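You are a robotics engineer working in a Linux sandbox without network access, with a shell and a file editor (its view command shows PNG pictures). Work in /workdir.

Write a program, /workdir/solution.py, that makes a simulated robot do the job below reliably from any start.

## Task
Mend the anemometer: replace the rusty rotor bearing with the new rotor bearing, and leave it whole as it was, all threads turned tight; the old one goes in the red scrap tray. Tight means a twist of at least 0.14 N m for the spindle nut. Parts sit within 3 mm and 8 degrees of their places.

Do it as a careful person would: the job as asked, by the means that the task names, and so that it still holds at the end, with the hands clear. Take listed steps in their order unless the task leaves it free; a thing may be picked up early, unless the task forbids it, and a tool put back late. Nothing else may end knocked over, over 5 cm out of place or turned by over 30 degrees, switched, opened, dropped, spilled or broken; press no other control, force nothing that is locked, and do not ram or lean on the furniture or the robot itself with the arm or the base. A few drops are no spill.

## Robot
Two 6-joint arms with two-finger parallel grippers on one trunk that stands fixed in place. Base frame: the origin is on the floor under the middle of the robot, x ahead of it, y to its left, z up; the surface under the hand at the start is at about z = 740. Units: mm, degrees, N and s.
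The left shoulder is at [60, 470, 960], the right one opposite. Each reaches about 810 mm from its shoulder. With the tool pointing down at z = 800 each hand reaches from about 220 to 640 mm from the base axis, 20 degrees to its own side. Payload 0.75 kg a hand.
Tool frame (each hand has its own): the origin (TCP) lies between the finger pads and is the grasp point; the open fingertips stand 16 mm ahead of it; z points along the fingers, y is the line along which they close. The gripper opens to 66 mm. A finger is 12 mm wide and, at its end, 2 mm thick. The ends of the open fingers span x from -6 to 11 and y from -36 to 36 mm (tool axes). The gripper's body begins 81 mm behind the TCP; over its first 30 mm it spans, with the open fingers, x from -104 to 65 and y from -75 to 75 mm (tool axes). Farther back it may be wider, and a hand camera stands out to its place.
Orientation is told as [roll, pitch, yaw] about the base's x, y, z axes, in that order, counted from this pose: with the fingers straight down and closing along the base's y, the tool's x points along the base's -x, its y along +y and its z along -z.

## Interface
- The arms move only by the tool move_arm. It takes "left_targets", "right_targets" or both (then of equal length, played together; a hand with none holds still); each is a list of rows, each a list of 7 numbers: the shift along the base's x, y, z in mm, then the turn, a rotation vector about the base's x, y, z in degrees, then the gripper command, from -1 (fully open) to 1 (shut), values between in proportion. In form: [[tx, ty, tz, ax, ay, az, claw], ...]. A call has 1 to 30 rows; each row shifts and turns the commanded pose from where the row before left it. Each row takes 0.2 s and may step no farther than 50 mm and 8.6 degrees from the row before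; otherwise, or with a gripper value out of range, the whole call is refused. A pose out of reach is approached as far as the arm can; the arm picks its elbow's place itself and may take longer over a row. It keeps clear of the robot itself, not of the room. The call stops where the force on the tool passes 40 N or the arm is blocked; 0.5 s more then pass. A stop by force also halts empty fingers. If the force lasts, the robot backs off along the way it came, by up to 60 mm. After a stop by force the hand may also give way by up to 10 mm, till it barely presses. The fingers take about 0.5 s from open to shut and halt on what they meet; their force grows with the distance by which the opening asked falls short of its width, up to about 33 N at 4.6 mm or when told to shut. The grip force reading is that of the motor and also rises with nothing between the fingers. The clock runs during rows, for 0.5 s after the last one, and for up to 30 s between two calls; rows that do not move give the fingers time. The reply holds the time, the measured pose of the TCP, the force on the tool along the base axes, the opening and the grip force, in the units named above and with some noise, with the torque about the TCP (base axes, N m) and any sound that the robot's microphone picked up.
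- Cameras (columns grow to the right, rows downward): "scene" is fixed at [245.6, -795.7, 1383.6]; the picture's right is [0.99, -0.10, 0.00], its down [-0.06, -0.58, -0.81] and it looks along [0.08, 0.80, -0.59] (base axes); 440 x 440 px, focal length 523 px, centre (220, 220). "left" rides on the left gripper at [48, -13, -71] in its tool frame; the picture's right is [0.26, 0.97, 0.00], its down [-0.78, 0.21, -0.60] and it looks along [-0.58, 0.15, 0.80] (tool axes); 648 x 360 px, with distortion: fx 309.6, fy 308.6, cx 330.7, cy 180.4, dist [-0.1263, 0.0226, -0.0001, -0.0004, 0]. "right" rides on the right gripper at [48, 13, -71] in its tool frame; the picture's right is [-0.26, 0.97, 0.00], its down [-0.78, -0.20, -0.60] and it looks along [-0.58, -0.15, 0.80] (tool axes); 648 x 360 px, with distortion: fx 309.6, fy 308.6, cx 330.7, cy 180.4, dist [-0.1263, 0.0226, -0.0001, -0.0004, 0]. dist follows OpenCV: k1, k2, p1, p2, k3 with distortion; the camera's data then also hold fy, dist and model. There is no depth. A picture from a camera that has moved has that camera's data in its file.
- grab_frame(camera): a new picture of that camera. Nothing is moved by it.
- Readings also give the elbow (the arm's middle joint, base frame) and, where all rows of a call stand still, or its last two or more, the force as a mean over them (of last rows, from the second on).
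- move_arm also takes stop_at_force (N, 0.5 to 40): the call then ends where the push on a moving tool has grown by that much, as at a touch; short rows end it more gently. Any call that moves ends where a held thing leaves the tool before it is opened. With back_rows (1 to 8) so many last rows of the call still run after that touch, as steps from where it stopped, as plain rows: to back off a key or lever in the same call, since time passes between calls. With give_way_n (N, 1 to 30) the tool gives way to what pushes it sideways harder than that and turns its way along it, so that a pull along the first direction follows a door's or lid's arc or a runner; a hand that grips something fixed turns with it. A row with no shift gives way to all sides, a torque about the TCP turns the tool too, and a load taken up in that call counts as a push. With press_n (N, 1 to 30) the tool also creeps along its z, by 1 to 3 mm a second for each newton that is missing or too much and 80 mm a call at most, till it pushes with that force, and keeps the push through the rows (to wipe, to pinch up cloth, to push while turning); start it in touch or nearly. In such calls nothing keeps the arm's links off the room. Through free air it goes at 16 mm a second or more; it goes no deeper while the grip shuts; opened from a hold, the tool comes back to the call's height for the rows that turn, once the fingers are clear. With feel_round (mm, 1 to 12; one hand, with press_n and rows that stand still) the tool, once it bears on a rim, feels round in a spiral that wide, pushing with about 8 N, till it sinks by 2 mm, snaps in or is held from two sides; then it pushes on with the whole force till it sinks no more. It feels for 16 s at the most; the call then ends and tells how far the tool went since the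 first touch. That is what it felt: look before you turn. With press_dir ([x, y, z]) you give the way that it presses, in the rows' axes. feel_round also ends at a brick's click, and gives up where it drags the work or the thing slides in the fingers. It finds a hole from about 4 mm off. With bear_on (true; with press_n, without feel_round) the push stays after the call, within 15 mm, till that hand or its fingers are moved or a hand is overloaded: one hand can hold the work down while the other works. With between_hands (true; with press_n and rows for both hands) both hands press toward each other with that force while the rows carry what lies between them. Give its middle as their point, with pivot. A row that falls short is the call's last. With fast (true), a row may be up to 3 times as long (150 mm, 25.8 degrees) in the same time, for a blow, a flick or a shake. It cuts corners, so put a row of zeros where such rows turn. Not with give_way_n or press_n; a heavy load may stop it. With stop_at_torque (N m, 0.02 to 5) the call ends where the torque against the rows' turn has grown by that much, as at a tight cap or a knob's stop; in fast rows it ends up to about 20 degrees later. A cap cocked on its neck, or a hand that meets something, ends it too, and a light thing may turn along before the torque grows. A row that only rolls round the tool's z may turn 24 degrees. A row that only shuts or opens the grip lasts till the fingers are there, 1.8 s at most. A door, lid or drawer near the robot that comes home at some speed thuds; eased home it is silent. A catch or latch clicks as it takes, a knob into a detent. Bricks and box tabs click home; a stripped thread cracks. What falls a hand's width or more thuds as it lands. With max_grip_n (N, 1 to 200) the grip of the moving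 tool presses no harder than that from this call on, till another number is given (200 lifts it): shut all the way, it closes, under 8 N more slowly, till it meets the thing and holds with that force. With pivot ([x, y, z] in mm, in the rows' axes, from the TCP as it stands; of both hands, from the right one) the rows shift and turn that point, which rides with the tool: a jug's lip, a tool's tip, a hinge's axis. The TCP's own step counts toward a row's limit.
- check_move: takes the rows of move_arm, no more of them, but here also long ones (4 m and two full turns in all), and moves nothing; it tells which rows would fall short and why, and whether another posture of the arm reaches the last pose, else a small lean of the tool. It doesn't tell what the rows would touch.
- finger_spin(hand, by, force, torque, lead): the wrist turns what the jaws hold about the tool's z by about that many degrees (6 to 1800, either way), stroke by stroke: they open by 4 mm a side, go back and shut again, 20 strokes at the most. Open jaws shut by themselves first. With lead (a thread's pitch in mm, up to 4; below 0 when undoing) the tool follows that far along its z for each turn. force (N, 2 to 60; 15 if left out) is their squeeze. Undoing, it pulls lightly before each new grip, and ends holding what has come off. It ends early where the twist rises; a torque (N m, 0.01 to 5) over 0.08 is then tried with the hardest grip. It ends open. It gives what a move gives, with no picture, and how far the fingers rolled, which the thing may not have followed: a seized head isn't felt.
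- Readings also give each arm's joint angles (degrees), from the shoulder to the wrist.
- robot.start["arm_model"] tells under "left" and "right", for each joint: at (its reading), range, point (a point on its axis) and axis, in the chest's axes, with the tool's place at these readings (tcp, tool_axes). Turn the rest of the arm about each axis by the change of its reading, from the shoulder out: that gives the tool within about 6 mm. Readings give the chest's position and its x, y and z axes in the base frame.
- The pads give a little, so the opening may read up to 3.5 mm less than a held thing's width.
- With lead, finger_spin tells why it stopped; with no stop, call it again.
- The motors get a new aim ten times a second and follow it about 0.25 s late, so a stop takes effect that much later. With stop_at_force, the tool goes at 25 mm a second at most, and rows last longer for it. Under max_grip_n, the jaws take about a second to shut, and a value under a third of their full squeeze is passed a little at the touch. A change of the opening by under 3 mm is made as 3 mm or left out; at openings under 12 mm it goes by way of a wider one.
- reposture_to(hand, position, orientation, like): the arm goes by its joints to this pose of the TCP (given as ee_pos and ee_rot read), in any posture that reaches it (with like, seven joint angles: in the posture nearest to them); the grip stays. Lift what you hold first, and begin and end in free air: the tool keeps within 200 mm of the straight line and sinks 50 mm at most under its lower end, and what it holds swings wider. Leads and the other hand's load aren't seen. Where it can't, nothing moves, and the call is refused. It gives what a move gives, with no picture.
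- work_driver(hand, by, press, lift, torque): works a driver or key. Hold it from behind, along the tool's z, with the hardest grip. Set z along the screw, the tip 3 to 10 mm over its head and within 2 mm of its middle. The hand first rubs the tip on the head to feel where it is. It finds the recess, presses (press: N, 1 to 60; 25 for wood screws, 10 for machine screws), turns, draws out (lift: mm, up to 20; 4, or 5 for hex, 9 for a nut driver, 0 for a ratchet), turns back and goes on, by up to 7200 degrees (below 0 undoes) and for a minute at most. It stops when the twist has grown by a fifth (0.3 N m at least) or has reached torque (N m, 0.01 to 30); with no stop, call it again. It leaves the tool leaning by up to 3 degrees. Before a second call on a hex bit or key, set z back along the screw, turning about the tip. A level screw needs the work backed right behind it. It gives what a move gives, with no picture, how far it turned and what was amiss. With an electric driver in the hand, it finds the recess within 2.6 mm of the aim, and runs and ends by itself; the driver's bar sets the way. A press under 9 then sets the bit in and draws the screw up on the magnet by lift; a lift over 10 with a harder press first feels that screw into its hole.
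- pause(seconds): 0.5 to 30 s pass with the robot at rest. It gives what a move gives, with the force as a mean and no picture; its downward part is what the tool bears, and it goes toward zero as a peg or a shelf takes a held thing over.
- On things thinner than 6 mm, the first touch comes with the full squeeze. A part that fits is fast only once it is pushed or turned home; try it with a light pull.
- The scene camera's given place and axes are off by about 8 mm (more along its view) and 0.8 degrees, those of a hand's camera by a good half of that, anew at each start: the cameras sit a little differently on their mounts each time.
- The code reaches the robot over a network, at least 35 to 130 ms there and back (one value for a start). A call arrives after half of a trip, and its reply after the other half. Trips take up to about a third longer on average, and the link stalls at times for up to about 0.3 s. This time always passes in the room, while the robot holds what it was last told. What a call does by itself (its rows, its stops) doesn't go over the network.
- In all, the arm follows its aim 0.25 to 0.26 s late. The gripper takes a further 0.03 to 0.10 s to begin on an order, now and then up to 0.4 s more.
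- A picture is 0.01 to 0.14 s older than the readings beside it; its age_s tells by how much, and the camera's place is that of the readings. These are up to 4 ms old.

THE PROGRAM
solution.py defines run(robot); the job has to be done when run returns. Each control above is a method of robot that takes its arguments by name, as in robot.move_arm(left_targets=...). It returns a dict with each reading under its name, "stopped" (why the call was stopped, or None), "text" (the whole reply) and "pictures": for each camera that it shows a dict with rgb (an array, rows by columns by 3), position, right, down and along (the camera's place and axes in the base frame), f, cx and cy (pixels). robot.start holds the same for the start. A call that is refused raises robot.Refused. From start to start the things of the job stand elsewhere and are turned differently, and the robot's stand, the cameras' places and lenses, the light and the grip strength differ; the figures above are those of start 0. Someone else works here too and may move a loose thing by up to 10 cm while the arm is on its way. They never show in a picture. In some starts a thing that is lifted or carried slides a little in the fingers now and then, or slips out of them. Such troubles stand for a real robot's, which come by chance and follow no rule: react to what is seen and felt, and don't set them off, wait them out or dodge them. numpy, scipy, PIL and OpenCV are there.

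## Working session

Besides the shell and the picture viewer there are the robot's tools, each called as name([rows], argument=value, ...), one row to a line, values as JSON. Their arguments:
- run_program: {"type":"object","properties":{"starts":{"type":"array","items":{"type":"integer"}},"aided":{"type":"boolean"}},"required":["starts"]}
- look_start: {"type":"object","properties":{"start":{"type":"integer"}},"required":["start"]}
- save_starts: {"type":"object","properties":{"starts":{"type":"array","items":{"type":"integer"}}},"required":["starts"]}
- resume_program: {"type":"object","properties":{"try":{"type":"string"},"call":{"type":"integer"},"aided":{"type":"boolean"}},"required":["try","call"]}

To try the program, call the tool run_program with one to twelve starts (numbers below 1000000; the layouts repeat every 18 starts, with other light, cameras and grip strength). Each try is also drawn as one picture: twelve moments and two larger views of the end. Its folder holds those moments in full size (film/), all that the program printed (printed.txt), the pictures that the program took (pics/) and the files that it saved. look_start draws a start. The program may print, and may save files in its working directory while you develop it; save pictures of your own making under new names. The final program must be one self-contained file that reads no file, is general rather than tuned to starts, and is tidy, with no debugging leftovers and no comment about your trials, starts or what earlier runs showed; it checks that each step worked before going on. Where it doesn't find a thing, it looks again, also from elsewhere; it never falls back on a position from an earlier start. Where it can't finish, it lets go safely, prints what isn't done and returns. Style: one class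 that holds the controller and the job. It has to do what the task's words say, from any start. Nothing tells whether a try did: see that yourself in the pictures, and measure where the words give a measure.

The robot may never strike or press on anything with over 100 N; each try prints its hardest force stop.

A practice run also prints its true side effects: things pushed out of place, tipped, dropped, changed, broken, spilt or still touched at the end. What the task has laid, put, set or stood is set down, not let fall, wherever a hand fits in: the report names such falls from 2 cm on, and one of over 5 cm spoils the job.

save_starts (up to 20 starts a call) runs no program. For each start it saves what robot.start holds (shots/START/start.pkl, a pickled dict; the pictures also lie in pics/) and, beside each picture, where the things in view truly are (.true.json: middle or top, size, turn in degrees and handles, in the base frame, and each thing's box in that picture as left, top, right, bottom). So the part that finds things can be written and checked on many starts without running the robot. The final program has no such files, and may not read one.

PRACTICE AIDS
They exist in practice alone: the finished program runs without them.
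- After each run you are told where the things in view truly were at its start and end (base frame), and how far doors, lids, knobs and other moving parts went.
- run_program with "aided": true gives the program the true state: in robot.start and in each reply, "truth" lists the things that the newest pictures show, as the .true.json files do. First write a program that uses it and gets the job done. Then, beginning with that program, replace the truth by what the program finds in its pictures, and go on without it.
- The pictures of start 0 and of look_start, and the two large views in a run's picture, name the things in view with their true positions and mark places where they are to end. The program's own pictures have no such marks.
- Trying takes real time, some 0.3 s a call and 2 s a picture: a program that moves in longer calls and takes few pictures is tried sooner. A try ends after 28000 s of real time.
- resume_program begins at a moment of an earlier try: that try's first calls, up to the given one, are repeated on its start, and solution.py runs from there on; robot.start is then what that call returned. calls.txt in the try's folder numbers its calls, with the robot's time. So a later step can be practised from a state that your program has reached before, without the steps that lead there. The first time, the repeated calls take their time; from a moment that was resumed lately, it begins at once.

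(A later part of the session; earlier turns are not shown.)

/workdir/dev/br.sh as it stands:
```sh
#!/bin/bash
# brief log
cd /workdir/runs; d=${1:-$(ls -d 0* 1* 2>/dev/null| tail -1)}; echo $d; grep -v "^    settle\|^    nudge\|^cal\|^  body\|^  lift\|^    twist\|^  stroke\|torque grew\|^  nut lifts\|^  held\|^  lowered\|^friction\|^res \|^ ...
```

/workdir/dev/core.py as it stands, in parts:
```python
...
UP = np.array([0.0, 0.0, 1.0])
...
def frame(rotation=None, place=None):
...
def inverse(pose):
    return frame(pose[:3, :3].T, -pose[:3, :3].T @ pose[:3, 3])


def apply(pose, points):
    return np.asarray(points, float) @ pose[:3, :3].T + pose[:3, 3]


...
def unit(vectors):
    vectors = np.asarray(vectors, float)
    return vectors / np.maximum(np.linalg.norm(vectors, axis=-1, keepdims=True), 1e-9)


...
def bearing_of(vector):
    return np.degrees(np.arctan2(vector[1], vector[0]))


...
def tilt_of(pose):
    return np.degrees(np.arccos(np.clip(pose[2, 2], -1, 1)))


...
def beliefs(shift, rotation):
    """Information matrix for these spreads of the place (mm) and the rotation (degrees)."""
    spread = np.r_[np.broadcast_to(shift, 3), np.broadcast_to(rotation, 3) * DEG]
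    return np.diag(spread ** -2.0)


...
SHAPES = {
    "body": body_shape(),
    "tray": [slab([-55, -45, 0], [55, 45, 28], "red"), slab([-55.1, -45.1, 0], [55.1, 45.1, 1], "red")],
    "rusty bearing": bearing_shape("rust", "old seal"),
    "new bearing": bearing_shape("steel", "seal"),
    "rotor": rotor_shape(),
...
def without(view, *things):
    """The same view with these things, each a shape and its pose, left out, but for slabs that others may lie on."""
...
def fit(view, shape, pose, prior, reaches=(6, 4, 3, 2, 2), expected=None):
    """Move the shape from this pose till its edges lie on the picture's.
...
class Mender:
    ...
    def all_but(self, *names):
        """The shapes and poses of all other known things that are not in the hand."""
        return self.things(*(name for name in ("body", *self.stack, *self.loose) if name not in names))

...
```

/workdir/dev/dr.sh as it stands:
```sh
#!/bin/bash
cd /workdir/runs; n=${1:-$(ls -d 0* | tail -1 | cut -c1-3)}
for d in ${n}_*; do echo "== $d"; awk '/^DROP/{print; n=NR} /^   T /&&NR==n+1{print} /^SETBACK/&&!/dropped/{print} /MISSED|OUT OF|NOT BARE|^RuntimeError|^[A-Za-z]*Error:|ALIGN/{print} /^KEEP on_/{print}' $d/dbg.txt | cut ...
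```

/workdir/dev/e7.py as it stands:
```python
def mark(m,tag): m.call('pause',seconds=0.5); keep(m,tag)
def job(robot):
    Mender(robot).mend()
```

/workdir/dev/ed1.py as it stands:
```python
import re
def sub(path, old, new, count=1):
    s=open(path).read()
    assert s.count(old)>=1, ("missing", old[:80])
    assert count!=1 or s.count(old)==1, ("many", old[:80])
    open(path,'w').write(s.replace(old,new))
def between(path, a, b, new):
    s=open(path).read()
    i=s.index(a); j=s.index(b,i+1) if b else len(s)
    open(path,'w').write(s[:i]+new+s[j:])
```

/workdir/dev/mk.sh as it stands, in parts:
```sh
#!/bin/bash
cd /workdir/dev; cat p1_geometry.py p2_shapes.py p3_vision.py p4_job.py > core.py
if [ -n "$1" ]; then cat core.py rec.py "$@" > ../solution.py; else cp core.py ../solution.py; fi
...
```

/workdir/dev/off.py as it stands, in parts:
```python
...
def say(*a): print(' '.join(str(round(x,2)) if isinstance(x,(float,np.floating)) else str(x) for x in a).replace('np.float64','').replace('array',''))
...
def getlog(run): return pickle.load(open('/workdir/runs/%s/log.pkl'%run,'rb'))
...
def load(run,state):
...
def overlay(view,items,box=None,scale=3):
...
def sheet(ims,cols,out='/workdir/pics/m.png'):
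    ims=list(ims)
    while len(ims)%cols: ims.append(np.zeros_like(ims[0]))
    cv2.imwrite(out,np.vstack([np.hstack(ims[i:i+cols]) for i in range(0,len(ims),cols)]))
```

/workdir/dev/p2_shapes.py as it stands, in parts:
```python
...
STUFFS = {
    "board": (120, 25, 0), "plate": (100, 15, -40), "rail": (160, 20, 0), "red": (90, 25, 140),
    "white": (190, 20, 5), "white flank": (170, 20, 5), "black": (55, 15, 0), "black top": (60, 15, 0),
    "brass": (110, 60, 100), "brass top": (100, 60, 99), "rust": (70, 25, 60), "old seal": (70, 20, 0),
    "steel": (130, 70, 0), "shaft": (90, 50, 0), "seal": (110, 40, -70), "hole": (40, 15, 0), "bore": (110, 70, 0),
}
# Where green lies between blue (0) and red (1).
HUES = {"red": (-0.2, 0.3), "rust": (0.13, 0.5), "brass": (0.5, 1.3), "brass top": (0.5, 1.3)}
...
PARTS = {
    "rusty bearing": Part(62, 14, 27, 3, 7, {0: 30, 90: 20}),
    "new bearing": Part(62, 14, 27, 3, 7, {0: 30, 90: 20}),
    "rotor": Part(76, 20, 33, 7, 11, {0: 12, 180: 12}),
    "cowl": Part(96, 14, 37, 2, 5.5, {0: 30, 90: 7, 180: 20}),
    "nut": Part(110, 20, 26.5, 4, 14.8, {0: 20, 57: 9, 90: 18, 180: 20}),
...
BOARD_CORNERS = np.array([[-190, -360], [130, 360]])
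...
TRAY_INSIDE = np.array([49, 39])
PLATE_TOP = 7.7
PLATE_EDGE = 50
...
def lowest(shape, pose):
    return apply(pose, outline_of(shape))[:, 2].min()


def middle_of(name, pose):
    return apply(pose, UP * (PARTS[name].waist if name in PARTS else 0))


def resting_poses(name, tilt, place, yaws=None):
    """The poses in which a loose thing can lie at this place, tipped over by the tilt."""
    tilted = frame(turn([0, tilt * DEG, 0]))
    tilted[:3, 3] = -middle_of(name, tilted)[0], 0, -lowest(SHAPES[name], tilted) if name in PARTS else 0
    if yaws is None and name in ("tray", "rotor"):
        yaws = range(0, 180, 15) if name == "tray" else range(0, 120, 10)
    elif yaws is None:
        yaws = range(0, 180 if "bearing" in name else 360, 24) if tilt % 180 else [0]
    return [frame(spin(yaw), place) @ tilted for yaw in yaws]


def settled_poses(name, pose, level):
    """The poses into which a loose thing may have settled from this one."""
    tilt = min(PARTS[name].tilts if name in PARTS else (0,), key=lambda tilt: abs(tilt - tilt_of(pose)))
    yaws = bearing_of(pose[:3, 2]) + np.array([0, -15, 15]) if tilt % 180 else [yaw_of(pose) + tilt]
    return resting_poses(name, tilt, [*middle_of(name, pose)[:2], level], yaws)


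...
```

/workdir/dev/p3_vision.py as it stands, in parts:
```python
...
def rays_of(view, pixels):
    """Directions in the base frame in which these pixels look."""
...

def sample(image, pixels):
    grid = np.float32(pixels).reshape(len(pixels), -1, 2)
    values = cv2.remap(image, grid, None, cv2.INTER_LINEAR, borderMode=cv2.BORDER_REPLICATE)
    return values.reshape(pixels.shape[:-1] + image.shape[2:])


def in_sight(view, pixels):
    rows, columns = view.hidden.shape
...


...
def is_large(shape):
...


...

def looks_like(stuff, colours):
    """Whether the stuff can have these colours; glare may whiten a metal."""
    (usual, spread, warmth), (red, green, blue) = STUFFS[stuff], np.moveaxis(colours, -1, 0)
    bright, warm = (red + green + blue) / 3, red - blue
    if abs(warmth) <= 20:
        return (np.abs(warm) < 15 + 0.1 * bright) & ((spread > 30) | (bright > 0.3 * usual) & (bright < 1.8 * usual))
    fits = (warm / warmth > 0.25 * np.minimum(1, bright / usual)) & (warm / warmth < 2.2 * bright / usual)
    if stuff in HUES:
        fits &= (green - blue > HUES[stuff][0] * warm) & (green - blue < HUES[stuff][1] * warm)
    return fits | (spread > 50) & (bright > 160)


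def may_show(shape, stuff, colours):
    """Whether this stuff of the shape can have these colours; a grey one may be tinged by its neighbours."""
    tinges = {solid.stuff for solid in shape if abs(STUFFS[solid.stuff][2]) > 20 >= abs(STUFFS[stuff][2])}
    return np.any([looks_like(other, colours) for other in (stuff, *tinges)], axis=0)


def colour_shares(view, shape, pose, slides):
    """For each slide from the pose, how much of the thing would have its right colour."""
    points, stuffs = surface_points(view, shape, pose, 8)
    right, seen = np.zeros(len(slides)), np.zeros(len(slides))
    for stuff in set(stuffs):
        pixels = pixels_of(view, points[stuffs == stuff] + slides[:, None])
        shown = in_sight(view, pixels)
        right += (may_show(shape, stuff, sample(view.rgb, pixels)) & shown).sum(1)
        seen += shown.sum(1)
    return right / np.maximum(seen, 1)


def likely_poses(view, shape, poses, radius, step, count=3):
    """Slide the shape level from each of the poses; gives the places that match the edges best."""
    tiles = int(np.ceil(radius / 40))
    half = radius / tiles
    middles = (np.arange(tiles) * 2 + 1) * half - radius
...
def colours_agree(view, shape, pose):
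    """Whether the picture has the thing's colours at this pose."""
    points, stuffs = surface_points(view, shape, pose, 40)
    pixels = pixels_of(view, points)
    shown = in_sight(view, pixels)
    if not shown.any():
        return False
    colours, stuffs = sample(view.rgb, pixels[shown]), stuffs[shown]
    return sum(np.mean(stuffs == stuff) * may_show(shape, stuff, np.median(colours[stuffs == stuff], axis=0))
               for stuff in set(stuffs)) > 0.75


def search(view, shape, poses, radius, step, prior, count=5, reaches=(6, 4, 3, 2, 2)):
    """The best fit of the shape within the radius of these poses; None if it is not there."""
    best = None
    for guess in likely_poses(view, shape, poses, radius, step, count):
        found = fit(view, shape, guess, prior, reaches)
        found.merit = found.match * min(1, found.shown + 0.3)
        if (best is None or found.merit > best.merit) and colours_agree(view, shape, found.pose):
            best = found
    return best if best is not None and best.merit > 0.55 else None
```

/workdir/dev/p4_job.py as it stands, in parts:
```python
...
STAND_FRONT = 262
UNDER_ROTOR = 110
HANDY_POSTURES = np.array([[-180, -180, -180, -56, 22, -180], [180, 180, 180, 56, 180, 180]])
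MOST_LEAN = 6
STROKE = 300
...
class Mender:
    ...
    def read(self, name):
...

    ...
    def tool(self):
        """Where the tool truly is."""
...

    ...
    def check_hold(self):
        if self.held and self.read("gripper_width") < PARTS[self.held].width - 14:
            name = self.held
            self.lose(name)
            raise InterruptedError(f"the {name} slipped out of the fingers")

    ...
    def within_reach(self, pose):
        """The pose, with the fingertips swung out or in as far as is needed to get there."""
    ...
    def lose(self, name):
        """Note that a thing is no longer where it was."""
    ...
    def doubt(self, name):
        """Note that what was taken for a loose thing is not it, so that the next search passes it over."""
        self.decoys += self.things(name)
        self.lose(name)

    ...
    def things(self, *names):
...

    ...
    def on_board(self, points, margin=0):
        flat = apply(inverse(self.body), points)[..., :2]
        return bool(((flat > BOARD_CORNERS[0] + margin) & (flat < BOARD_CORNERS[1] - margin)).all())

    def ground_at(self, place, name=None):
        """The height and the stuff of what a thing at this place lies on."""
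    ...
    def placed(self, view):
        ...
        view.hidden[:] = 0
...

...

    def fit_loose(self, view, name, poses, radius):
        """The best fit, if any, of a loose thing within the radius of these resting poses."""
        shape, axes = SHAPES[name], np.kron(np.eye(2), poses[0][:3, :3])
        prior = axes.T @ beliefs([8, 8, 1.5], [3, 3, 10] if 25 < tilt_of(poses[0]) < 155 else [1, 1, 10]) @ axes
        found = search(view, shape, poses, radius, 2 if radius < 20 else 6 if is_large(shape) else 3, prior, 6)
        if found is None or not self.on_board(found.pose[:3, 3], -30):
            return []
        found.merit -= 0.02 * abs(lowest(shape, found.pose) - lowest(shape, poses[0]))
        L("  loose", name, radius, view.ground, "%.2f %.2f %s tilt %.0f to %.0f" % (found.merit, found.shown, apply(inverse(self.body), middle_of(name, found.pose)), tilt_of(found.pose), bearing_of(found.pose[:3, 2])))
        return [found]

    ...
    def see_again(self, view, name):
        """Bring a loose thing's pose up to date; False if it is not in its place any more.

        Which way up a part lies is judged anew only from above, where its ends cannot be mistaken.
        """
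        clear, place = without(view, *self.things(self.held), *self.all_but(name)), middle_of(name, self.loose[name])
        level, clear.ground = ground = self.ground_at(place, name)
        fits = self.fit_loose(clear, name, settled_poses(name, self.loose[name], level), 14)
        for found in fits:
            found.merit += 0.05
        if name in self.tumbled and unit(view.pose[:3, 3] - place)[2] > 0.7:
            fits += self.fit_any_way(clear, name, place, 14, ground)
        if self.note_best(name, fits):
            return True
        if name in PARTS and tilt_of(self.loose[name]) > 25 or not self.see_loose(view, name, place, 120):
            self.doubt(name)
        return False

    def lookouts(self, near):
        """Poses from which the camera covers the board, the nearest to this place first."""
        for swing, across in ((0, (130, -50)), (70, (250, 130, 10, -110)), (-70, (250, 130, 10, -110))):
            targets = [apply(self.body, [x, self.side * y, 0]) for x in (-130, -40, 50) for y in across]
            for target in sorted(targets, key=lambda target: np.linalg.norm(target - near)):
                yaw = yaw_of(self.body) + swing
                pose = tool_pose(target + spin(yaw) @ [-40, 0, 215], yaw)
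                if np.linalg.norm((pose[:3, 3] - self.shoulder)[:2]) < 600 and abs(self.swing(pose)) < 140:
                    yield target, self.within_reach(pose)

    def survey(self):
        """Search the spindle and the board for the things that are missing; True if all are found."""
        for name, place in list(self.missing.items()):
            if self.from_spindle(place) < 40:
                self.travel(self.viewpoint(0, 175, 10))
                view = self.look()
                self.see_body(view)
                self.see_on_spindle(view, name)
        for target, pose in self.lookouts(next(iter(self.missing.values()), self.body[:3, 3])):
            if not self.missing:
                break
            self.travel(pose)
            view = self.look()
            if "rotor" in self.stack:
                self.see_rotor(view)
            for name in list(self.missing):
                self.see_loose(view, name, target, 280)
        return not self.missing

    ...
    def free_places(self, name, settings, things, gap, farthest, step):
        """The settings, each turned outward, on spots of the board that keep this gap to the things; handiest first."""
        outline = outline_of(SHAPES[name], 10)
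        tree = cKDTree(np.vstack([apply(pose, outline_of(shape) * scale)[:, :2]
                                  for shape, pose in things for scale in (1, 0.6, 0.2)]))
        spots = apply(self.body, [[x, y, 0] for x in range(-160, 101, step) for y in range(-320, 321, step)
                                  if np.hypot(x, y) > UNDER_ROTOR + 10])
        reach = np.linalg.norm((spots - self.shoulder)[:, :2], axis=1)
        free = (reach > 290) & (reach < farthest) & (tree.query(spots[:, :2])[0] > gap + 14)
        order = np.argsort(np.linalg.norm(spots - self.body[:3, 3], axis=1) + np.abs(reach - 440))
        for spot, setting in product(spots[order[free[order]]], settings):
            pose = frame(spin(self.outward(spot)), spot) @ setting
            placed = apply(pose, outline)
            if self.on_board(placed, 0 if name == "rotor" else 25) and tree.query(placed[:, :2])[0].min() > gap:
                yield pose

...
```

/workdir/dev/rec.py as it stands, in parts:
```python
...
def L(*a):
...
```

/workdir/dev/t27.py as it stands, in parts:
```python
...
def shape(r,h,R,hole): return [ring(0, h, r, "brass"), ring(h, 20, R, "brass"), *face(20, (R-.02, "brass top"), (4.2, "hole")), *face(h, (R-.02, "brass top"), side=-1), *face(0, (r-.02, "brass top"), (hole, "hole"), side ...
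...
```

run_program(starts=[13,1,6,14], aided=true)

```text
start 13: the program ran to its end; ended at 976 s after 619 calls; force stops 0; side effects: none; picture: runs/045_start13/film.png
truly, at the start (base frame, mm): new rotor bearing middle [359.0, -178.0, 757.0], turned -124.0 degrees; cup rotor middle [447.0, -79.0, 836.0], turned -90.0 degrees; rain cowl middle [450.0, -60.0, 853.0], turned -90.0 degrees; spindle nut middle [450.0, -60.0, 870.0], turned -90.0 degrees; rusty rotor bearing middle [450.0, -60.0, 819.0], turned -90.0 degrees; red scrap tray inside top [391.0, -294.0, 754.0], turned -49.0 degrees; scrap tray middle [391.0, -294.0, 764.0], turned -49.0 degrees; anemometer body middle [450.0, -60.0, 811.0], turned -90.0 degrees; anemometer kit board middle [420.0, -60.0, 749.0], turned -90.0 degrees
truly, at the end (base frame, mm): new rotor bearing middle [418.0, -101.0, 767.0], turned -123.0 degrees; cup rotor middle [485.0, -189.0, 771.0], turned 150.0 degrees; rain cowl middle [495.0, -368.0, 757.0], turned -122.0 degrees; spindle nut middle [320.0, -120.0, 760.0], turned 28.0 degrees; rusty rotor bearing middle [390.0, -295.0, 761.0], turned -106.0 degrees; red scrap tray inside top [391.0, -294.0, 754.0], turned -49.0 degrees; anemometer body middle [450.0, -60.0, 811.0], turned -89.0 degrees; anemometer kit board middle [420.0, -60.0, 749.0], turned -90.0 degrees; scrap tray middle [391.0, -294.0, 764.0], turned -49.0 degrees
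Stopped because the fingers did not close on the new bearing. Not done: the new bearing is not fitted; the rotor is not fitted; the cowl is not fitted; the nut is not fitted.

start 1: the program ran to its end; ended at 1125 s after 771 calls; force stops 0; side effects: none; picture: runs/045_start1/film.png
truly, at the start (base frame, mm): new rotor bearing middle [289.0, -200.0, 757.0], turned -101.0 degrees; cup rotor middle [397.0, -79.0, 836.0], turned -90.0 degrees; rain cowl middle [400.0, -60.0, 853.0], turned -90.0 degrees; spindle nut middle [400.0, -60.0, 870.0], turned -90.0 degrees; rusty rotor bearing middle [400.0, -60.0, 819.0], turned -90.0 degrees; red scrap tray inside top [440.0, -320.0, 754.0], turned -90.0 degrees; anemometer body middle [400.0, -60.0, 811.0], turned -90.0 degrees; anemometer kit board middle [370.0, -60.0, 749.0], turned -90.0 degrees; scrap tray middle [440.0, -320.0, 764.0], turned -90.0 degrees; anemometer leaflet middle [666.0, -52.0, 873.0], turned -85.0 degrees
truly, at the end (base frame, mm): cup rotor middle [417.0, -55.0, 836.0], turned 29.0 degrees; rain cowl middle [399.0, -61.0, 853.0], turned 179.0 degrees; spindle nut middle [399.0, -61.0, 870.0], turned 105.0 degrees; rusty rotor bearing middle [440.0, -321.0, 768.0], turned 89.0 degrees; red scrap tray inside top [440.0, -320.0, 754.0], turned -90.0 degrees; anemometer body middle [399.0, -61.0, 811.0], turned -90.0 degrees; anemometer kit board middle [370.0, -60.0, 749.0], turned -90.0 degrees; anemometer leaflet middle [666.0, -52.0, 873.0], turned -85.0 degrees; scrap tray middle [440.0, -320.0, 764.0], turned -90.0 degrees; orange t-shirt middle [583.0, 463.0, 784.0], its own corners (two of the hem, then the upper outer ends) [[574.0, 557.0, 744.0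], [602.0, 453.0, 742.0], [454.0, 544.0, 752.0], [642.0, 532.0, 741.0]], the middle of its top edge [550.0, 353.0, 744.0], 12% lying open
The anemometer has its new bearing, the nut is tight and the rusty bearing is in the tray.

start 6: the program ran to its end; ended at 6576 s after 949 calls; force stops 0; side effects: anemometer nut on the floor; picture: runs/045_start6/film.png
truly, at the start (base frame, mm): new rotor bearing middle [286.0, -246.0, 757.0], turned -102.0 degrees; cup rotor middle [397.0, -129.0, 836.0], turned -90.0 degrees; rain cowl middle [400.0, -110.0, 853.0], turned -90.0 degrees; spindle nut middle [400.0, -110.0, 870.0], turned -90.0 degrees; rusty rotor bearing middle [400.0, -110.0, 819.0], turned -90.0 degrees; red scrap tray inside top [437.0, -278.0, 754.0], turned -69.0 degrees; anemometer body middle [400.0, -110.0, 811.0], turned -90.0 degrees; anemometer kit board middle [370.0, -110.0, 749.0], turned -90.0 degrees; scrap tray middle [437.0, -278.0, 764.0], turned -69.0 degrees; anemometer leaflet middle [680.0, -215.0, 873.0], turned -96.0 degrees
truly, at the end (base frame, mm): new rotor bearing middle [286.0, -246.0, 757.0], turned -102.0 degrees; cup rotor middle [339.0, -78.0, 771.0], turned -98.0 degrees; rain cowl middle [481.0, -390.0, 757.0], turned -106.0 degrees; spindle nut middle [1815.0, -1413.0, 13.0], turned 115.0 degrees; rusty rotor bearing middle [399.0, -111.0, 819.0], turned -90.0 degrees; red scrap tray inside top [437.0, -278.0, 754.0], turned -69.0 degrees; scrap tray middle [437.0, -278.0, 764.0], turned -69.0 degrees; anemometer body middle [399.0, -111.0, 811.0], turned -90.0 degrees; anemometer kit board middle [370.0, -110.0, 749.0], turned -90.0 degrees; orange t-shirt middle [582.0, 413.0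, 784.0], its own corners (two of the hem, then the upper outer ends) [[574.0, 507.0, 744.0], [602.0, 403.0, 742.0], [454.0, 494.0, 752.0], [642.0, 482.0, 741.0]], the middle of its top edge [550.0, 303.0, 744.0], 12% lying open
Stopped because cannot find the nut. Not done: the new bearing is not fitted; the rotor is not fitted; the cowl is not fitted; the nut is not fitted; the rusty bearing is not in the tray.

start 14: the program ran to its end; ended at 1166 s after 811 calls; force stops 0; side effects: none; picture: runs/045_start14/film.png
truly, at the start (base frame, mm): new rotor bearing middle [526.0, 165.0, 757.0], turned -68.0 degrees; cup rotor middle [442.0, 260.0, 836.0], turned -45.0 degrees; rain cowl middle [431.0, 276.0, 853.0], turned -45.0 degrees; spindle nut middle [431.0, 276.0, 870.0], turned -45.0 degrees; rusty rotor bearing middle [431.0, 276.0, 819.0], turned -45.0 degrees; red scrap tray inside top [458.0, 42.0, 754.0], turned -131.0 degrees; scrap tray middle [458.0, 42.0, 764.0], turned -131.0 degrees; anemometer kit board middle [410.0, 255.0, 749.0], turned -45.0 degrees; anemometer body middle [431.0, 276.0, 811.0], turned -45.0 degrees
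truly, at the end (base frame, mm): new rotor bearing middle [432.0, 277.0, 819.0], turned -5.0 degrees; cup rotor middle [412.0, 275.0, 836.0], turned -164.0 degrees; rain cowl middle [431.0, 277.0, 853.0], turned 2.0 degrees; spindle nut middle [431.0, 277.0, 870.0], turned 107.0 degrees; rusty rotor bearing middle [459.0, 42.0, 761.0], turned -42.0 degrees; red scrap tray inside top [458.0, 42.0, 754.0], turned -131.0 degrees; anemometer body middle [431.0, 277.0, 811.0], turned -45.0 degrees; anemometer kit board middle [410.0, 255.0, 749.0], turned -45.0 degrees; scrap tray middle [458.0, 42.0, 764.0], turned -131.0 degrees; anemometer leaflet middle [666.0, 473.0, 873.0], turned -63.0 degrees; wire brush middle [658.0, -445.0, 870.0], turned -135.0 degrees
The anemometer has its new bearing, the nut is tight and the rusty bearing is in the tray.
```

```bash
cd /workdir/dev; ./dr.sh
```

```text
== 045_start1
DROP nut #110 [ 277.28 -104.12  795.63]
   T spindle nut [277.0, -120.0, 762.0] yaw 4.0 tilt 60 [741.0, 783.0]
DROP cowl #153 [ 431.17 -206.88  819.6 ]
   T rain cowl [426.0, -217.0, 757.0] yaw -166.0 tilt 0 [750.0, 764.0]
DROP rotor #202 [ 471.29 -147.58  892.84]
   T cup rotor [454.0, -154.0, 771.0] yaw 176.0 tilt 0 [750.0, 792.0]
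DROP rusty bearing #292 [ 412.14 -181.67  910.39]
   T rusty rotor bearing [488.0, -116.0, 764.0] yaw 123.0 tilt 90 [748.0, 780.0]
KEEP on_new call 439
DROP rotor #449 [291.54   6.71 875.74]
   T cup rotor [316.0, 6.0, 771.0] yaw 24.0 tilt 0 [750.0, 792.0]
KEEP on_rotor call 510
DROP cowl #519 [ 414.97 -175.48  912.66]
   T rain cowl [420.0, -225.0, 757.0] yaw -167.0 tilt 0 [750.0, 764.0]
KEEP on_cowl call 572
DROP nut #612 [ 276.61 -158.79  902.61]
   T spindle nut [248.0, -194.0, 760.0] yaw -1.0 tilt 180 [750.0, 770.0]
KEEP on_nut call 770
== 045_start13
DROP nut #97 [ 339.25 -123.42  897.25]
   T spindle nut [320.0, -120.0, 760.0] yaw 28.0 tilt 0 [750.0, 770.0]
DROP cowl #134 [ 504.87 -374.1   893.47]
   T rain cowl [495.0, -367.0, 757.0] yaw -122.0 tilt 0 [750.0, 764.0]
DROP rusty bearing #285 [ 420.41 -238.76  901.07]
   T rusty rotor bearing [419.0, -195.0, 757.0] yaw -96.0 tilt 0 [750.0, 764.0]
DROP new bearing #335 [456.58 -82.03 914.77]
   T new rotor bearing [418.0, -101.0, 767.0] yaw -123.0 tilt 0 [760.0, 774.0]
SETBACK the fingers did not close on the new bearing
SETBACK the fingers did not close on the new bearing
SETBACK the fingers did not close on the new bearing
SETBACK the fingers did not close on the new bearing
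SETBACK the new bearing is no longer in its place
SETBACK the fingers did not close on the new bearing
SETBACK the fingers did not close on the new bearing
SETBACK the fingers did not close on the new bearing
SETBACK the fingers did not close on the new bearing
SETBACK the fingers did not close on the new bearing
SETBACK the fingers did not close on the new bearing
SETBACK the fingers did not close on the new bearing
SETBACK the fingers did not close on the new bearing
SETBACK the fingers did not close on the new bearing
SETBACK the new bearing is no longer in its place
SETBACK the fingers did not close on the new bearing
SETBACK the fingers did not close on the new bearing
InterruptedError: the fingers did not close on the new bearing
== 045_start14
DROP nut #109 [420.95 261.09 900.58]
   T spindle nut [345.0, 252.0, 760.0] yaw -178.0 tilt 180 [750.0, 770.0]
DROP cowl #149 [392.69 206.61 909.38]
   T rain cowl [411.0, 236.0, 767.0] yaw -61.0 tilt 0 [760.0, 774.0]
DROP rotor #227 [399.85 392.9  827.28]
   T cup rotor [406.0, 386.0, 771.0] yaw -132.0 tilt 0 [750.0, 792.0]
DROP rusty bearing #355 [445.42  34.21 812.2 ]
   T rusty rotor bearing [457.0, 45.0, 761.0] yaw -58.0 tilt 0 [754.0, 768.0]
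SETBACK the rusty bearing slipped out of the fingers
SETBACK the tray is no longer in its place
SETBACK the tray is no longer in its place
DROP new bearing #455 [425.89 263.68 903.25]
   T new rotor bearing [502.0, 222.0, 757.0] yaw -8.0 tilt 0 [750.0, 764.0]
KEEP on_new call 571
KEEP on_rotor call 628
KEEP on_cowl call 674
DROP nut #684 [333.14 136.61 916.05]
   T spindle nut [348.0, 152.0, 763.0] yaw -71.0 tilt 90 [745.0, 781.0]
KEEP on_nut call 810
== 045_start6
DROP nut #109 [ 475.69 -345.95  907.  ]
   T spindle nut [1815.0, -1413.0, 13.0] yaw 115.0 tilt 90 [0.0, 26.0]
DROP cowl #236 [ 400.89 -130.8   906.71]
   T rain cowl [400.0, -110.0, 853.0] yaw -89.0 tilt 0 [846.0, 860.0]
SETBACK the nut is no longer in its place
SETBACK the nut is no longer in its place
DROP rotor #851 [325.14 -56.17 900.79]
   T cup rotor [339.0, -78.0, 771.0] yaw -98.0 tilt 0 [750.0, 792.0]
RuntimeError: cannot find the nut
```

```bash
cd /workdir/dev; ./br.sh 045_start13 | sed -n '/^DROP new/,$p' | head -24; echo; ./br.sh 045_start14 | sed -n '/^DROP rusty/,/^DROP new/p' | grep -v "T cup\|T rain\|T spindle\|T new" | head -50
```

```text
DROP new bearing #335 [456.58 -82.03 914.77]
   T new rotor bearing [418.0, -101.0, 767.0] yaw -123.0 tilt 0 [760.0, 774.0]
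KEEP drop4 call 337
SETBACK dropped
   T new rotor bearing [418.0, -101.0, 767.0] yaw -123.0 tilt 0 [760.0, 774.0]
   T cup rotor [485.0, -189.0, 771.0] yaw 150.0 tilt 0 [750.0, 792.0]
   T rain cowl [495.0, -368.0, 757.0] yaw -122.0 tilt 0 [750.0, 764.0]
   T spindle nut [320.0, -120.0, 760.0] yaw 28.0 tilt 0 [750.0, 770.0]
   T rusty rotor bearing [390.0, -295.0, 761.0] yaw -106.0 tilt 0 [754.0, 768.0]
  loose new bearing 280 board 0.74 1.00 [-28.71 -43.72   8.39] tilt 0 to 73
  loose new bearing 40 plate 0.62 1.00 [-30.93 -41.29  14.51] tilt 0 to -137
  loose new bearing 40 plate 0.66 1.00 [-28.12  39.83  20.75] tilt 94 to 90
  loose new bearing 14 plate 0.62 1.00 [-30.92 -41.3   14.49] tilt 0 to -138
  grip new bearing cost inf False
  grip new bearing cost inf False
  grip new bearing cost inf False
  loose new bearing 280 board 0.81 1.00 [-184.43   30.93   13.7 ] tilt 89 to -1
  loose new bearing 40 plate 0.64 1.00 [-29.86  40.    20.82] tilt 93 to 90
  loose new bearing 14 board 0.79 1.00 [-184.41   30.9    13.67] tilt 89 to -1
  grip new bearing cost 30.94 (-63, 'lean', -24)
  grip new bearing cost 30.94 (-63, 'lean', -24)
  grip new bearing cost 30.94 (-63, 'lean', -24)
  loose new bearing 14 board 0.58 0.89 [-180.93   44.29   11.25] tilt 91 to -1
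  loose new bearing 14 board 0.68 1.00 [-181.18   28.94   11.63] tilt 92 to -0

DROP rusty bearing #355 [445.42  34.21 812.2 ]
   T rusty rotor bearing [457.0, 45.0, 761.0] yaw -58.0 tilt 0 [754.0, 768.0]
KEEP drop4 call 357
SETBACK dropped
   T rusty rotor bearing [457.0, 45.0, 761.0] yaw -58.0 tilt 0 [754.0, 768.0]
  loose rusty bearing 40 red 0.72 1.00 [-144.55 -183.05   10.21] tilt 0 to -29
  loose rusty bearing 14 red 0.72 1.00 [-144.55 -183.05   10.21] tilt 0 to -28
  grip rusty bearing cost 0.0 (0, 'lean', 0)
  grip rusty bearing cost 0.0 (0, 'lean', 0)
  grip rusty bearing cost 0.0 (0, 'lean', 0)
  loose rusty bearing 14 red 0.71 1.00 [-144.51 -183.02   10.13] tilt 1 to -19
  loose rusty bearing 14 red 0.71 1.00 [-144.51 -183.02   10.12] tilt 1 to -19
  grip rusty bearing cost 0.0 (0, 'lean', 0)
  #378 move_arm STOPPED stopped in row 4 (left hand): the held thing left the tool; the commanded pose is now the measured one
SETBACK the rusty bearing slipped out of the fingers
   T rusty rotor bearing [456.0, 44.0, 761.0] yaw -49.0 tilt 0 [754.0, 768.0]
  loose rusty bearing 280 board 0.60 0.93 [-145.94 -184.45    7.17] tilt 0 to -36
  loose rusty bearing 40 red 0.72 0.93 [-146.69 -182.97   10.29] tilt 1 to -51
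  loose rusty bearing 14 red 0.72 0.93 [-146.69 -182.97   10.28] tilt 1 to -51
  grip rusty bearing cost 0.0 (0, 'lean', 0)
  grip rusty bearing cost 0.0 (0, 'lean', 0)
  grip rusty bearing cost 0.0 (0, 'lean', 0)
  loose rusty bearing 14 red 0.65 1.00 [-146.59 -183.08   10.51] tilt 0 to -24
  loose rusty bearing 14 red 0.65 1.00 [-146.59 -183.08   10.51] tilt 0 to -26
  grip rusty bearing cost 0.0 (0, 'lean', 0)
  loose tray 14 board 0.54 0.41 [-145.92 -185.49   -2.89] tilt 0 to 22
SETBACK the tray is no longer in its place
   T rusty rotor bearing [464.0, 38.0, 827.0] yaw -41.0 tilt 2 [819.0, 835.0]
  loose tray 280 board 0.87 0.71 [-147.29 -183.96   -0.04] tilt 0 to 2
  loose tray 14 board 0.87 0.71 [-147.35 -183.9     0.05] tilt 0 to 18
  loose tray 14 board 0.53 0.43 [-145.85 -185.49   -2.78] tilt 0 to 30
  loose tray 120 board 0.53 0.37 [-145.14 -185.45   -2.58] tilt 0 to 78
  loose tray 14 board 0.53 0.37 [-145.14 -185.45   -2.58] tilt 0 to 76
SETBACK the tray is no longer in its place
   T rusty rotor bearing [459.0, 41.0, 807.0] yaw -41.0 tilt 1 [800.0, 814.0]
  loose tray 14 board 0.55 0.42 [-145.58 -185.5    -2.84] tilt 0 to 14
  loose tray 14 board 0.61 0.44 [-145.43 -185.56   -2.62] tilt 0 to 75
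  loose rusty bearing 14 red 0.68 1.00 [-146.09 -186.36   10.24] tilt 0 to -23
  loose rusty bearing 14 red 0.68 1.00 [-146.09 -186.34   10.25] tilt 0 to -24
   T rusty rotor bearing [459.0, 42.0, 761.0] yaw -42.0 tilt 0 [754.0, 768.0]
  grip new bearing cost 0.0 (0, 'lean', 0)
  grip new bearing cost 0.0 (0, 'lean', 0)
  grip new bearing cost 0.0 (0, 'lean', 0)
  loose new bearing 14 board 0.86 1.00 [ -10.49 -145.9     6.71] tilt 1 to -23
  grip new bearing cost 0.0 (0, 'lean', 0)
DROP new bearing #455 [425.89 263.68 903.25]
```

```bash
cd /workdir/dev; ./br.sh 045_start6 | sed -n '/^DROP nut/,$p' | grep -v "T cup\|T rain\|T rusty\|T new" | head -40; python3 - <<'E'
import pickle
log=pickle.load(open('/workdir/runs/045_start6/log.pkl','rb'))
t=[(k,n,r.get('time_s')) for k,(n,kw,r) in enumerate(log) if 105<k<135]
print(t)
E
```

```text
DROP nut #109 [ 475.69 -345.95  907.  ]
   T spindle nut [1815.0, -1413.0, 13.0] yaw 115.0 tilt 90 [0.0, 26.0]
KEEP drop1 call 111
SETBACK dropped
   T spindle nut [1815.0, -1413.0, 13.0] yaw 115.0 tilt 90 [0.0, 26.0]
  grip cowl cost 0.0 (0, 'lean', 0)
  grip cowl cost 0.0 (0, 'lean', 0)
DROP cowl #236 [ 400.89 -130.8   906.71]
KEEP drop2 call 238
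SETBACK dropped
   T spindle nut [1815.0, -1413.0, 13.0] yaw 115.0 tilt 90 [0.0, 26.0]
  grip cowl cost 0.0 (0, 'lean', 0)
  grip cowl cost 0.0 (0, 'lean', 0)
  loose cowl 14 board 0.96 1.00 [  80.58 -279.77    6.29] tilt 0 to -123
  loose cowl 14 board 0.96 1.00 [  80.58 -279.77    6.29] tilt 0 to -129
  loose cowl 14 board 0.84 1.00 [  80.36 -279.82    4.71] tilt 180 to 166
  loose nut 280 board 0.65 0.43 [-24.58  53.54  14.97] tilt 86 to -90
  loose nut 14 board 0.65 0.43 [-24.59  53.53  14.94] tilt 86 to -90
  grip nut cost 94.5 (-143, 'lean', 24)
  grip nut cost 94.5 (-143, 'lean', 24)
  grip nut cost 94.5 (-143, 'lean', 24)
SETBACK the nut is no longer in its place
   T spindle nut [1815.0, -1413.0, 13.0] yaw 115.0 tilt 90 [0.0, 26.0]
  loose nut 280 board 0.65 0.43 [-24.19  53.87  15.08] tilt 85 to -89
  loose nut 14 board 0.65 0.43 [-24.2   53.86  15.08] tilt 85 to -89
  grip nut cost 93.85 (-143, 'lean', 24)
  grip nut cost 93.85 (-143, 'lean', 24)
  grip nut cost 93.85 (-143, 'lean', 24)
SETBACK the nut is no longer in its place
   T spindle nut [1815.0, -1413.0, 13.0] yaw 115.0 tilt 90 [0.0, 26.0]
  grip rotor cost 1.28 (43, 'lean', 0)
  grip rotor cost 0.01 (43, 'lean', 0)
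DROP rotor #851 [325.14 -56.17 900.79]
KEEP drop3 call 853
SETBACK dropped
   T spindle nut [1815.0, -1413.0, 13.0] yaw 115.0 tilt 90 [0.0, 26.0]
  loose rotor 280 board 0.72 0.89 [-55.12  51.51  20.06] tilt 0 to 86
  loose rotor 14 board 0.72 0.89 [-55.12  51.51  20.06] tilt 0 to 88
GIVE UP Traceback (most recent call last):
  File "solution.py", line 1867, in mend
[(106, 'move_arm', 185.8), (107, 'pause', 186.9), (108, 'grab_frame', None), (109, 'move_arm', 192.5), (110, 'pause', 196.2), (111, 'grab_frame', None), (112, 'grab_frame', None), (113, 'move_arm', 197.7), (114, 'move_arm', 199.2), (115, 'move_arm', 200.0), (116, 'reposture_to', 200.9), (117, 'move_arm', 204.7), (118, 'pause', 205.8), (119, 'grab_frame', None), (120, 'move_arm', 233.9), (121, 'pause', 235.0), (122, 'grab_frame', None), (123, 'move_arm', 263.9), (124, 'pause', 265.1), (125, 'grab_frame', None), (126, 'move_arm', 295.3), (127, 'pause', 296.4), (128, 'grab_frame', None), (129, 'move_arm', 325.9), (130, 'pause', 327.0), (131, 'grab_frame', None), (132, 'move_arm', 356.2), (133, 'pause', 357.3), (134, 'grab_frame', None)]
```

```bash
cd /workdir/dev; cat > t37.py <<'E'
from off import *
run='045_start13'
m,views=load(run,run+'/state_drop4'); S=SHAPES['new bearing']; ims=[]
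for v in [v for v in views if v.i>337][:8]:
    c=without(v,*m.all_but('new bearing')); c.ground='plate'
    for z in (7.7,10):
        f=fit(c,S,frame(None,m.body[:3,3]+[-32,-41,z]),beliefs([8,8,6],[3,3,10])); say(v.i,z,f.match,f.shown,f.pose[:3,3]-m.body[:3,3],tilt_of(f.pose))
    if len(ims)<4: ims.append(overlay(v,[(S,f.pose),(SHAPES['body'],m.body)],(600,450),3))
sheet(ims,2)
E
python3 t37.py
```

```text
345 7.7 0.96 0.28 [-31.31 -40.58   9.83] 0.25
345 10 0.96 0.27 [-31.53 -40.57  11.26] 0.19
348 7.7 0.63 1.0 [-30.72 -41.59   7.48] 0.35
348 10 0.63 1.0 [-30.88 -41.41   7.87] 0.37
351 7.7 0.85 1.0 [-31.21 -40.3    8.92] 0.25
351 10 0.86 1.0 [-31.3  -40.39   9.17] 0.27
354 7.7 0.66 1.0 [-31.68 -40.07   9.7 ] 0.87
354 10 0.66 1.0 [-31.75 -40.     9.94] 0.83
357 7.7 0.0 0.0 [-32.  -41.    7.7] 0.0
357 10 0.0 0.0 [-32. -41.  10.] 0.0
360 7.7 0.0 0.0 [-32.  -41.    7.7] 0.0
360 10 0.0 0.0 [-32. -41.  10.] 0.0
363 7.7 0.65 1.0 [-29.2  -41.22   7.06] 0.94
363 10 0.64 1.0 [-29.71 -40.96   7.75] 0.88
367 7.7 0.0 0.0 [-32.  -41.    7.7] 0.0
367 10 0.0 0.0 [-32. -41.  10.] 0.0
```

View /workdir/pics/m.png

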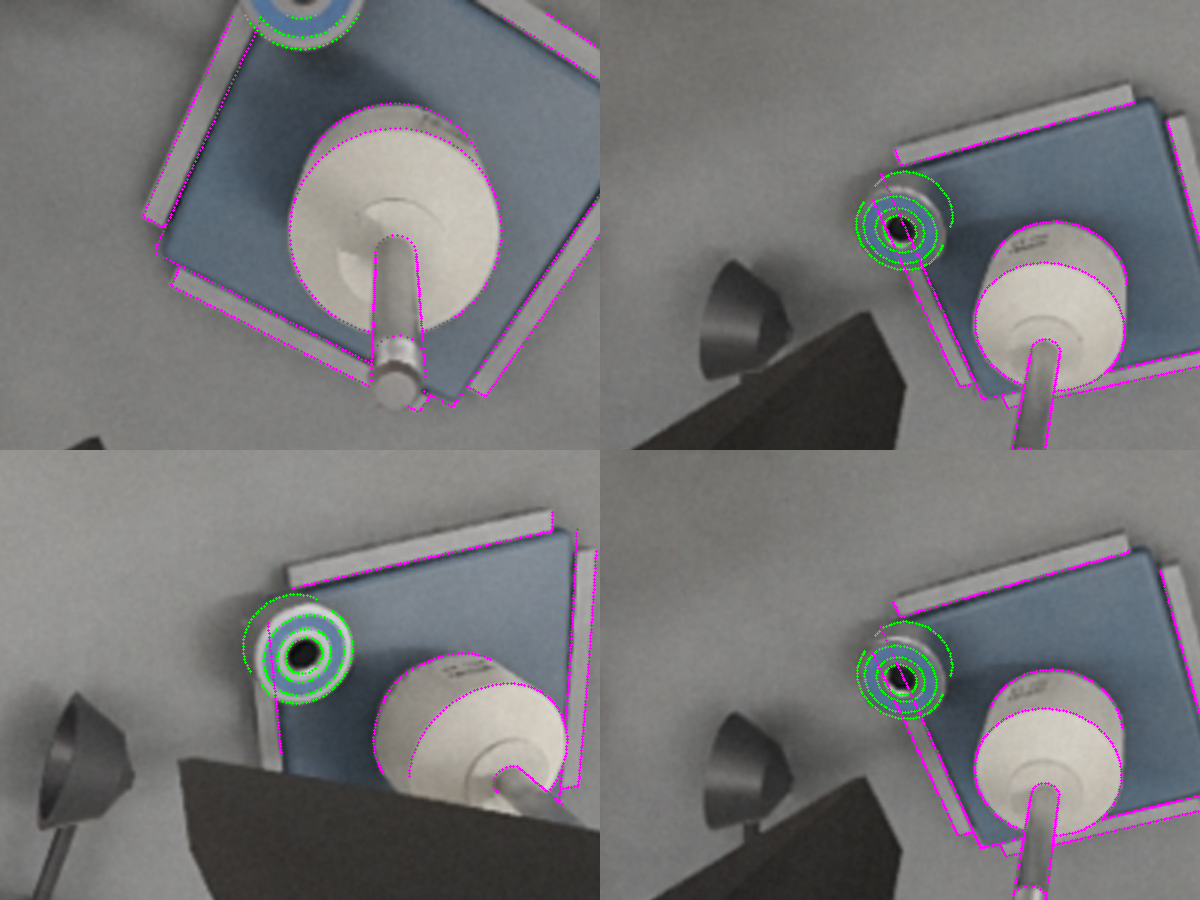

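```bash
cd /workdir/dev; python3 - <<'E'
from ed1 import *
P='p3_vision.py'
between(P,'def looks_like(','def colour_shares(','''def looks_like(stuff, colours):
    """Whether the stuff can have these colours."""
    (usual, spread, warmth), (red, green, blue) = STUFFS[stuff], np.moveaxis(colours, -1, 0)
    bright, warm = (red + green + blue) / 3, red - blue
    if stuff not in COLOURED:
        return (np.abs(warm) < 15 + 0.1 * bright) & ((spread > 30) | (bright > 0.3 * usual) & (bright < 1.8 * usual))
    fits = (warm / warmth > 0.25 * np.minimum(1, bright / usual)) & (warm / warmth < 2.2 * bright / usual)
    if stuff in HUES:
        fits &= (green - blue > HUES[stuff][0] * warm) & (green - blue < HUES[stuff][1] * warm)
    return fits


def has_tint(shape, colours):
    """Whether these colours are those of one of the shape's coloured stuffs."""
    tints = [looks_like(stuff, colours) for stuff in COLOURED & {solid.stuff for solid in shape}]
    return np.any(tints + [np.zeros(colours.shape[:-1], bool)], axis=0)


def may_show(shape, stuff, colours):
    """Whether this stuff of the shape can show these colours: glare whitens metal, and blur tinges what is grey."""
    if stuff in COLOURED:
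        return looks_like(stuff, colours) | (STUFFS[stuff][1] > 50) & (colours.mean(-1) > 160)
    return looks_like(stuff, colours) | has_tint(shape, colours)


def stands_out(shape, colours):
    """Which of these colours, most of them the board's, may belong to the shape."""
    if COLOURED & {solid.stuff for solid in shape}:
        return has_tint(shape, colours)
    bright, stuff = colours.mean(-1), shape[0].stuff
    return looks_like(stuff, colours) & ((bright - np.median(bright)) / (STUFFS[stuff][0] - STUFFS["board"][0]) > 0.4)


''')
sub(P,'''    colours, stuffs = sample(view.rgb, pixels[shown]), stuffs[shown]
''','''    colours, stuffs = sample(view.rgb, pixels[shown]), stuffs[shown]
    if not is_large(shape) and COLOURED & {solid.stuff for solid in shape} and has_tint(shape, colours).mean() < 0.05:
        return False
''')
sub(P,'''def sample(image, pixels):''','''def at_height(view, pixels, height):
    rays, eye = rays_of(view, pixels), view.pose[:3, 3]
    return eye + rays * (height - eye[2]) / np.minimum(rays[..., 2:], -1e-3)


def sample(image, pixels):''')
sub(P,'''min(1, found.shown + 0.3)''','''min(1, found.shown + (0.5 if is_large(shape) and radius < 20 else 0.3))''')
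sub('p2_shapes.py','''# Where green lies''','''COLOURED = {stuff for stuff, (_, _, warmth) in STUFFS.items() if abs(warmth) > 20}
# Where green lies''')
sub('p2_shapes.py','PLATE_TOP = 7.7','PLATE_TOP = 10')
P='p4_job.py'
sub(P,'''        return bool(((flat > BOARD_CORNERS[0] + margin) & (flat < BOARD_CORNERS[1] - margin)).all())''',
'''        return ((flat > BOARD_CORNERS[0] + margin) & (flat < BOARD_CORNERS[1] - margin)).all(-1)''')
sub(P,'if self.on_board(placed, 0 if name == "rotor" else 25) and tree.query(placed[:, :2])[0].min() > gap:','if self.on_board(placed, 25 * (name != "rotor")).all() and tree.query(placed[:, :2])[0].min() > gap:')
between(P,'    def fit_loose(','    def lookouts(','''    def fit_loose(self, view, name, poses, ground):
        """The best fit, if any, of a loose thing near these resting poses, which have the same tilt."""
        shape, axes, view.ground = SHAPES[name], np.kron(np.eye(2), poses[0][:3, :3]), ground[1]
        prior = axes.T @ beliefs([8, 8, 1.5], [3, 3, 10] if 25 < tilt_of(poses[0]) < 155 else [1, 1, 10]) @ axes
        found = search(view, shape, poses, 16, 4 if is_large(shape) else 2, prior, 6)
        if found is None or not self.on_board(found.pose[:3, 3], -BEYOND_BOARD):
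            return []
        found.merit -= 0.02 * abs(lowest(shape, found.pose) - lowest(shape, poses[0]))
        found.merit -= 0.02 * abs(self.ground_at(middle_of(name, found.pose), name)[0] - ground[0])
        L("  loose", name, len(poses), view.ground, "%.2f %.2f %s tilt %.0f to %.0f" % (found.merit, found.shown, apply(inverse(self.body), middle_of(name, found.pose)), tilt_of(found.pose), bearing_of(found.pose[:3, 2])))
        return [found]

    def fit_any_way(self, view, name, places):
        """The fits of a loose thing near these places; one that has tumbled may lie any way up."""
        grounds, fits = [self.ground_at(place, name) for place in places], []
        for ground, tilt in product(set(grounds), PARTS[name].tilts if name in self.tumbled else (0,)):
            spots = [[*place[:2], ground[0]] for place, other in zip(places, grounds) if other == ground]
            fits += self.fit_loose(view, name, resting_poses(name, tilt, spots), ground)
        return fits

    def note_best(self, name, fits):
        if fits:
            self.loose[name] = max(fits, key=lambda found: found.merit).pose
            self.missing.pop(name, None)
        return bool(fits)

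    def spots_like(self, view, name):
        """Places round the board, on a coarse grid, where the picture has the thing's colour."""
        rows, columns = view.hidden.shape
        pixels = np.mgrid[0:columns:3, 0:rows:3].reshape(2, -1).T
        places = at_height(view, pixels, self.body[2, 3] + 12)
        shown = in_sight(view, pixels) & self.on_board(places, -BEYOND_BOARD)
        if not shown.any():
            return []
        places = places[shown][stands_out(SHAPES[name], sample(view.rgb, pixels[shown]))]
        cells, counts = np.unique(np.round(places / 28), axis=0, return_counts=True)
        return [cells[k] * 28 for k in np.argsort(-counts)[:40] if counts[k] > 3]

    def see_loose(self, view, name):
        """Search the whole picture for a loose thing; True if it is there."""
        view = without(view, *self.things(self.held), *self.all_but(name), *self.decoys)
        fits = self.fit_any_way(view, name, self.spots_like(view, name))
        if self.note_best(name, fits):
            fits += self.fit_any_way(view, name, [middle_of(name, self.loose[name])])
        return self.note_best(name, fits)

    def see_again(self, view, name):
        """Bring a loose thing's pose up to date; False if it is not in its place any more.

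        Which way up a part lies is judged anew only from above, where its ends cannot be mistaken.
        """
        clear, place = without(view, *self.things(self.held), *self.all_but(name)), middle_of(name, self.loose[name])
        ground = self.ground_at(place, name)
        fits = self.fit_loose(clear, name, settled_poses(name, self.loose[name], ground[0]), ground)
        for found in fits:
            found.merit += 0.05
        if name in self.tumbled and unit(view.pose[:3, 3] - place)[2] > 0.7:
            fits += self.fit_any_way(clear, name, [place])
        if self.note_best(name, fits):
            return True
        if name in PARTS and tilt_of(self.loose[name]) > 25 or not self.see_loose(view, name):
            self.doubt(name)
        return False

''')
sub(P,'''                    yield target, self.within_reach(pose)''','''                    yield self.within_reach(pose)''')
sub(P,'for target, pose in self.lookouts(','for pose in self.lookouts(')
sub(P,'self.see_loose(view, name, target, 280)','self.see_loose(view, name)')
sub(P,'''UNDER_ROTOR = 110
''','''UNDER_ROTOR = 110
BEYOND_BOARD = 40
''')
sub(P,'''            self.lose(name)
            raise InterruptedError(f"the fingers did not close on the {name}")''','''            self.doubt(name)
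            raise InterruptedError(f"the fingers did not close on the {name}")''')
sub(P,'''        self.decoys += self.things(name)
''','''        self.decoys += self.things(name in self.loose and name)
''')
P='p2_shapes.py'
sub(P,'''def resting_poses(name, tilt, place, yaws=None):
    """The poses in which a loose thing can lie at this place, tipped over by the tilt."""''','''def resting_poses(name, tilt, places, yaws=None):
    """The poses in which a loose thing can lie at these places, tipped over by the tilt."""''')
sub(P,'''@ tilted for yaw in yaws]''','''@ tilted for place in places for yaw in yaws]''')
sub(P,'''[*middle_of(name, pose)[:2], level], yaws)''','''[[*middle_of(name, pose)[:2], level]], yaws)''')
E
./mk.sh e7.py; cat > t38.py <<'E'
from off import *
import glob
NAMES={'spindle nut':'nut','rain cowl':'cowl','cup rotor':'rotor','new rotor bearing':'new bearing','rusty rotor bearing':'rusty bearing','scrap tray':'tray'}
core.L=lambda *a:None
for run in sys.argv[1:]:
    dbg=open('/workdir/runs/%s/dbg.txt'%run).read().split('\n')
    for k,l in enumerate(dbg):
        if not l.startswith('KEEP drop'): continue
        tag,call=l.split()[1],int(l.split()[-1])
        m,views=load(run,run+'/state_'+tag); name=list(m.missing)[-1]; m.decoys=[]
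        t=[t for t in getlog(run)[call][2]['truth'] if NAMES.get(t['name'])==name]
        b=[t for t in getlog(run)[call][2]['truth'] if t['name']=='anemometer body'][0]
        tp=np.array(t[0]['centre'])-[*b['centre'][:2],750] if t else None
        say(run,tag,name,'true',tp,t and t[0]['tilt'])
        for v in [v for v in views if v.i>call][:4]:
            if v.tool[2,3]-m.body[2,3]<140: break
            m.loose.pop(name,None); t0=time.time()
            n=len(m.spots_like(without(v,*m.all_but(name)),name)); ok=m.see_loose(v,name)
            say('   ',v.i,n,'spots %.1fs'%(time.time()-t0),ok and (apply(m.loose[name],UP*PARTS[name].height/2)-m.body[:3,3],round(tilt_of(m.loose[name]))))
E
python3 t38.py 045_start13 045_start1 > a.txt & python3 t38.py 045_start14 045_start6 > b.txt; wait; cat a.txt b.txt
```

```text
045_start13 drop1 nut true [-130.  -60.   10.] 0
    106 6 spots 3.9s (([-129.32,  -58.65,    8.82]), 1)
    110 0 spots 0.0s False
045_start13 drop2 cowl true [  45. -306.    7.] 0
    144 37 spots 6.9s (([  43.71, -308.76,    5.92]), 0)
045_start13 drop3 rusty bearing true [ -31. -135.    7.] 0
    295 4 spots 0.9s (([ -31.4 , -134.85,    6.87]), 0)
045_start13 drop4 new bearing true [-32. -41.  17.] 0
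    345 14 spots 1.9s (([-31.41, -40.59,  17.19]), 0)
    348 14 spots 1.9s (([-31.51, -40.8 ,  16.48]), 0)
    351 11 spots 1.6s (([-31.43, -40.52,  16.67]), 0)
    354 14 spots 2.1s (([-31.81, -40.12,  17.04]), 0)
045_start1 drop1 nut true [-123.  -60.   12.] 60
    120 3 spots 2.6s (([-121.69,  -61.83,   11.07]), 61)
    124 0 spots 0.0s False
045_start1 drop2 cowl true [  27. -156.    7.] 0
    163 40 spots 7.8s (([  29.88, -157.08,    5.6 ]), 0)
    167 40 spots 7.5s False
045_start1 drop3 rotor true [ 55. -93.  21.] 0
    212 31 spots 5.9s (([ 74.52, -97.95,  19.67]), 0)
045_start1 drop4 rusty bearing true [ 89. -55.  14.] 90
    302 2 spots 0.8s (([ 89.62, -54.22,  13.3 ]), 92)
045_start1 drop5 rotor true [-84.  66.  21.] 0
    459 40 spots 7.1s (([-103.2 ,   60.01,   21.35]), 0)
045_start1 drop6 cowl true [  20. -165.    7.] 0
    529 40 spots 8.6s (([  24.04, -165.41,    5.06]), 0)
045_start1 drop7 nut true [-152. -134.   10.] 180
    622 4 spots 3.0s (([-149.29, -136.52,    8.25]), 179)bash:  9387 Killed                     python3 t38.py 045_start14 045_start6 > b.txt
```

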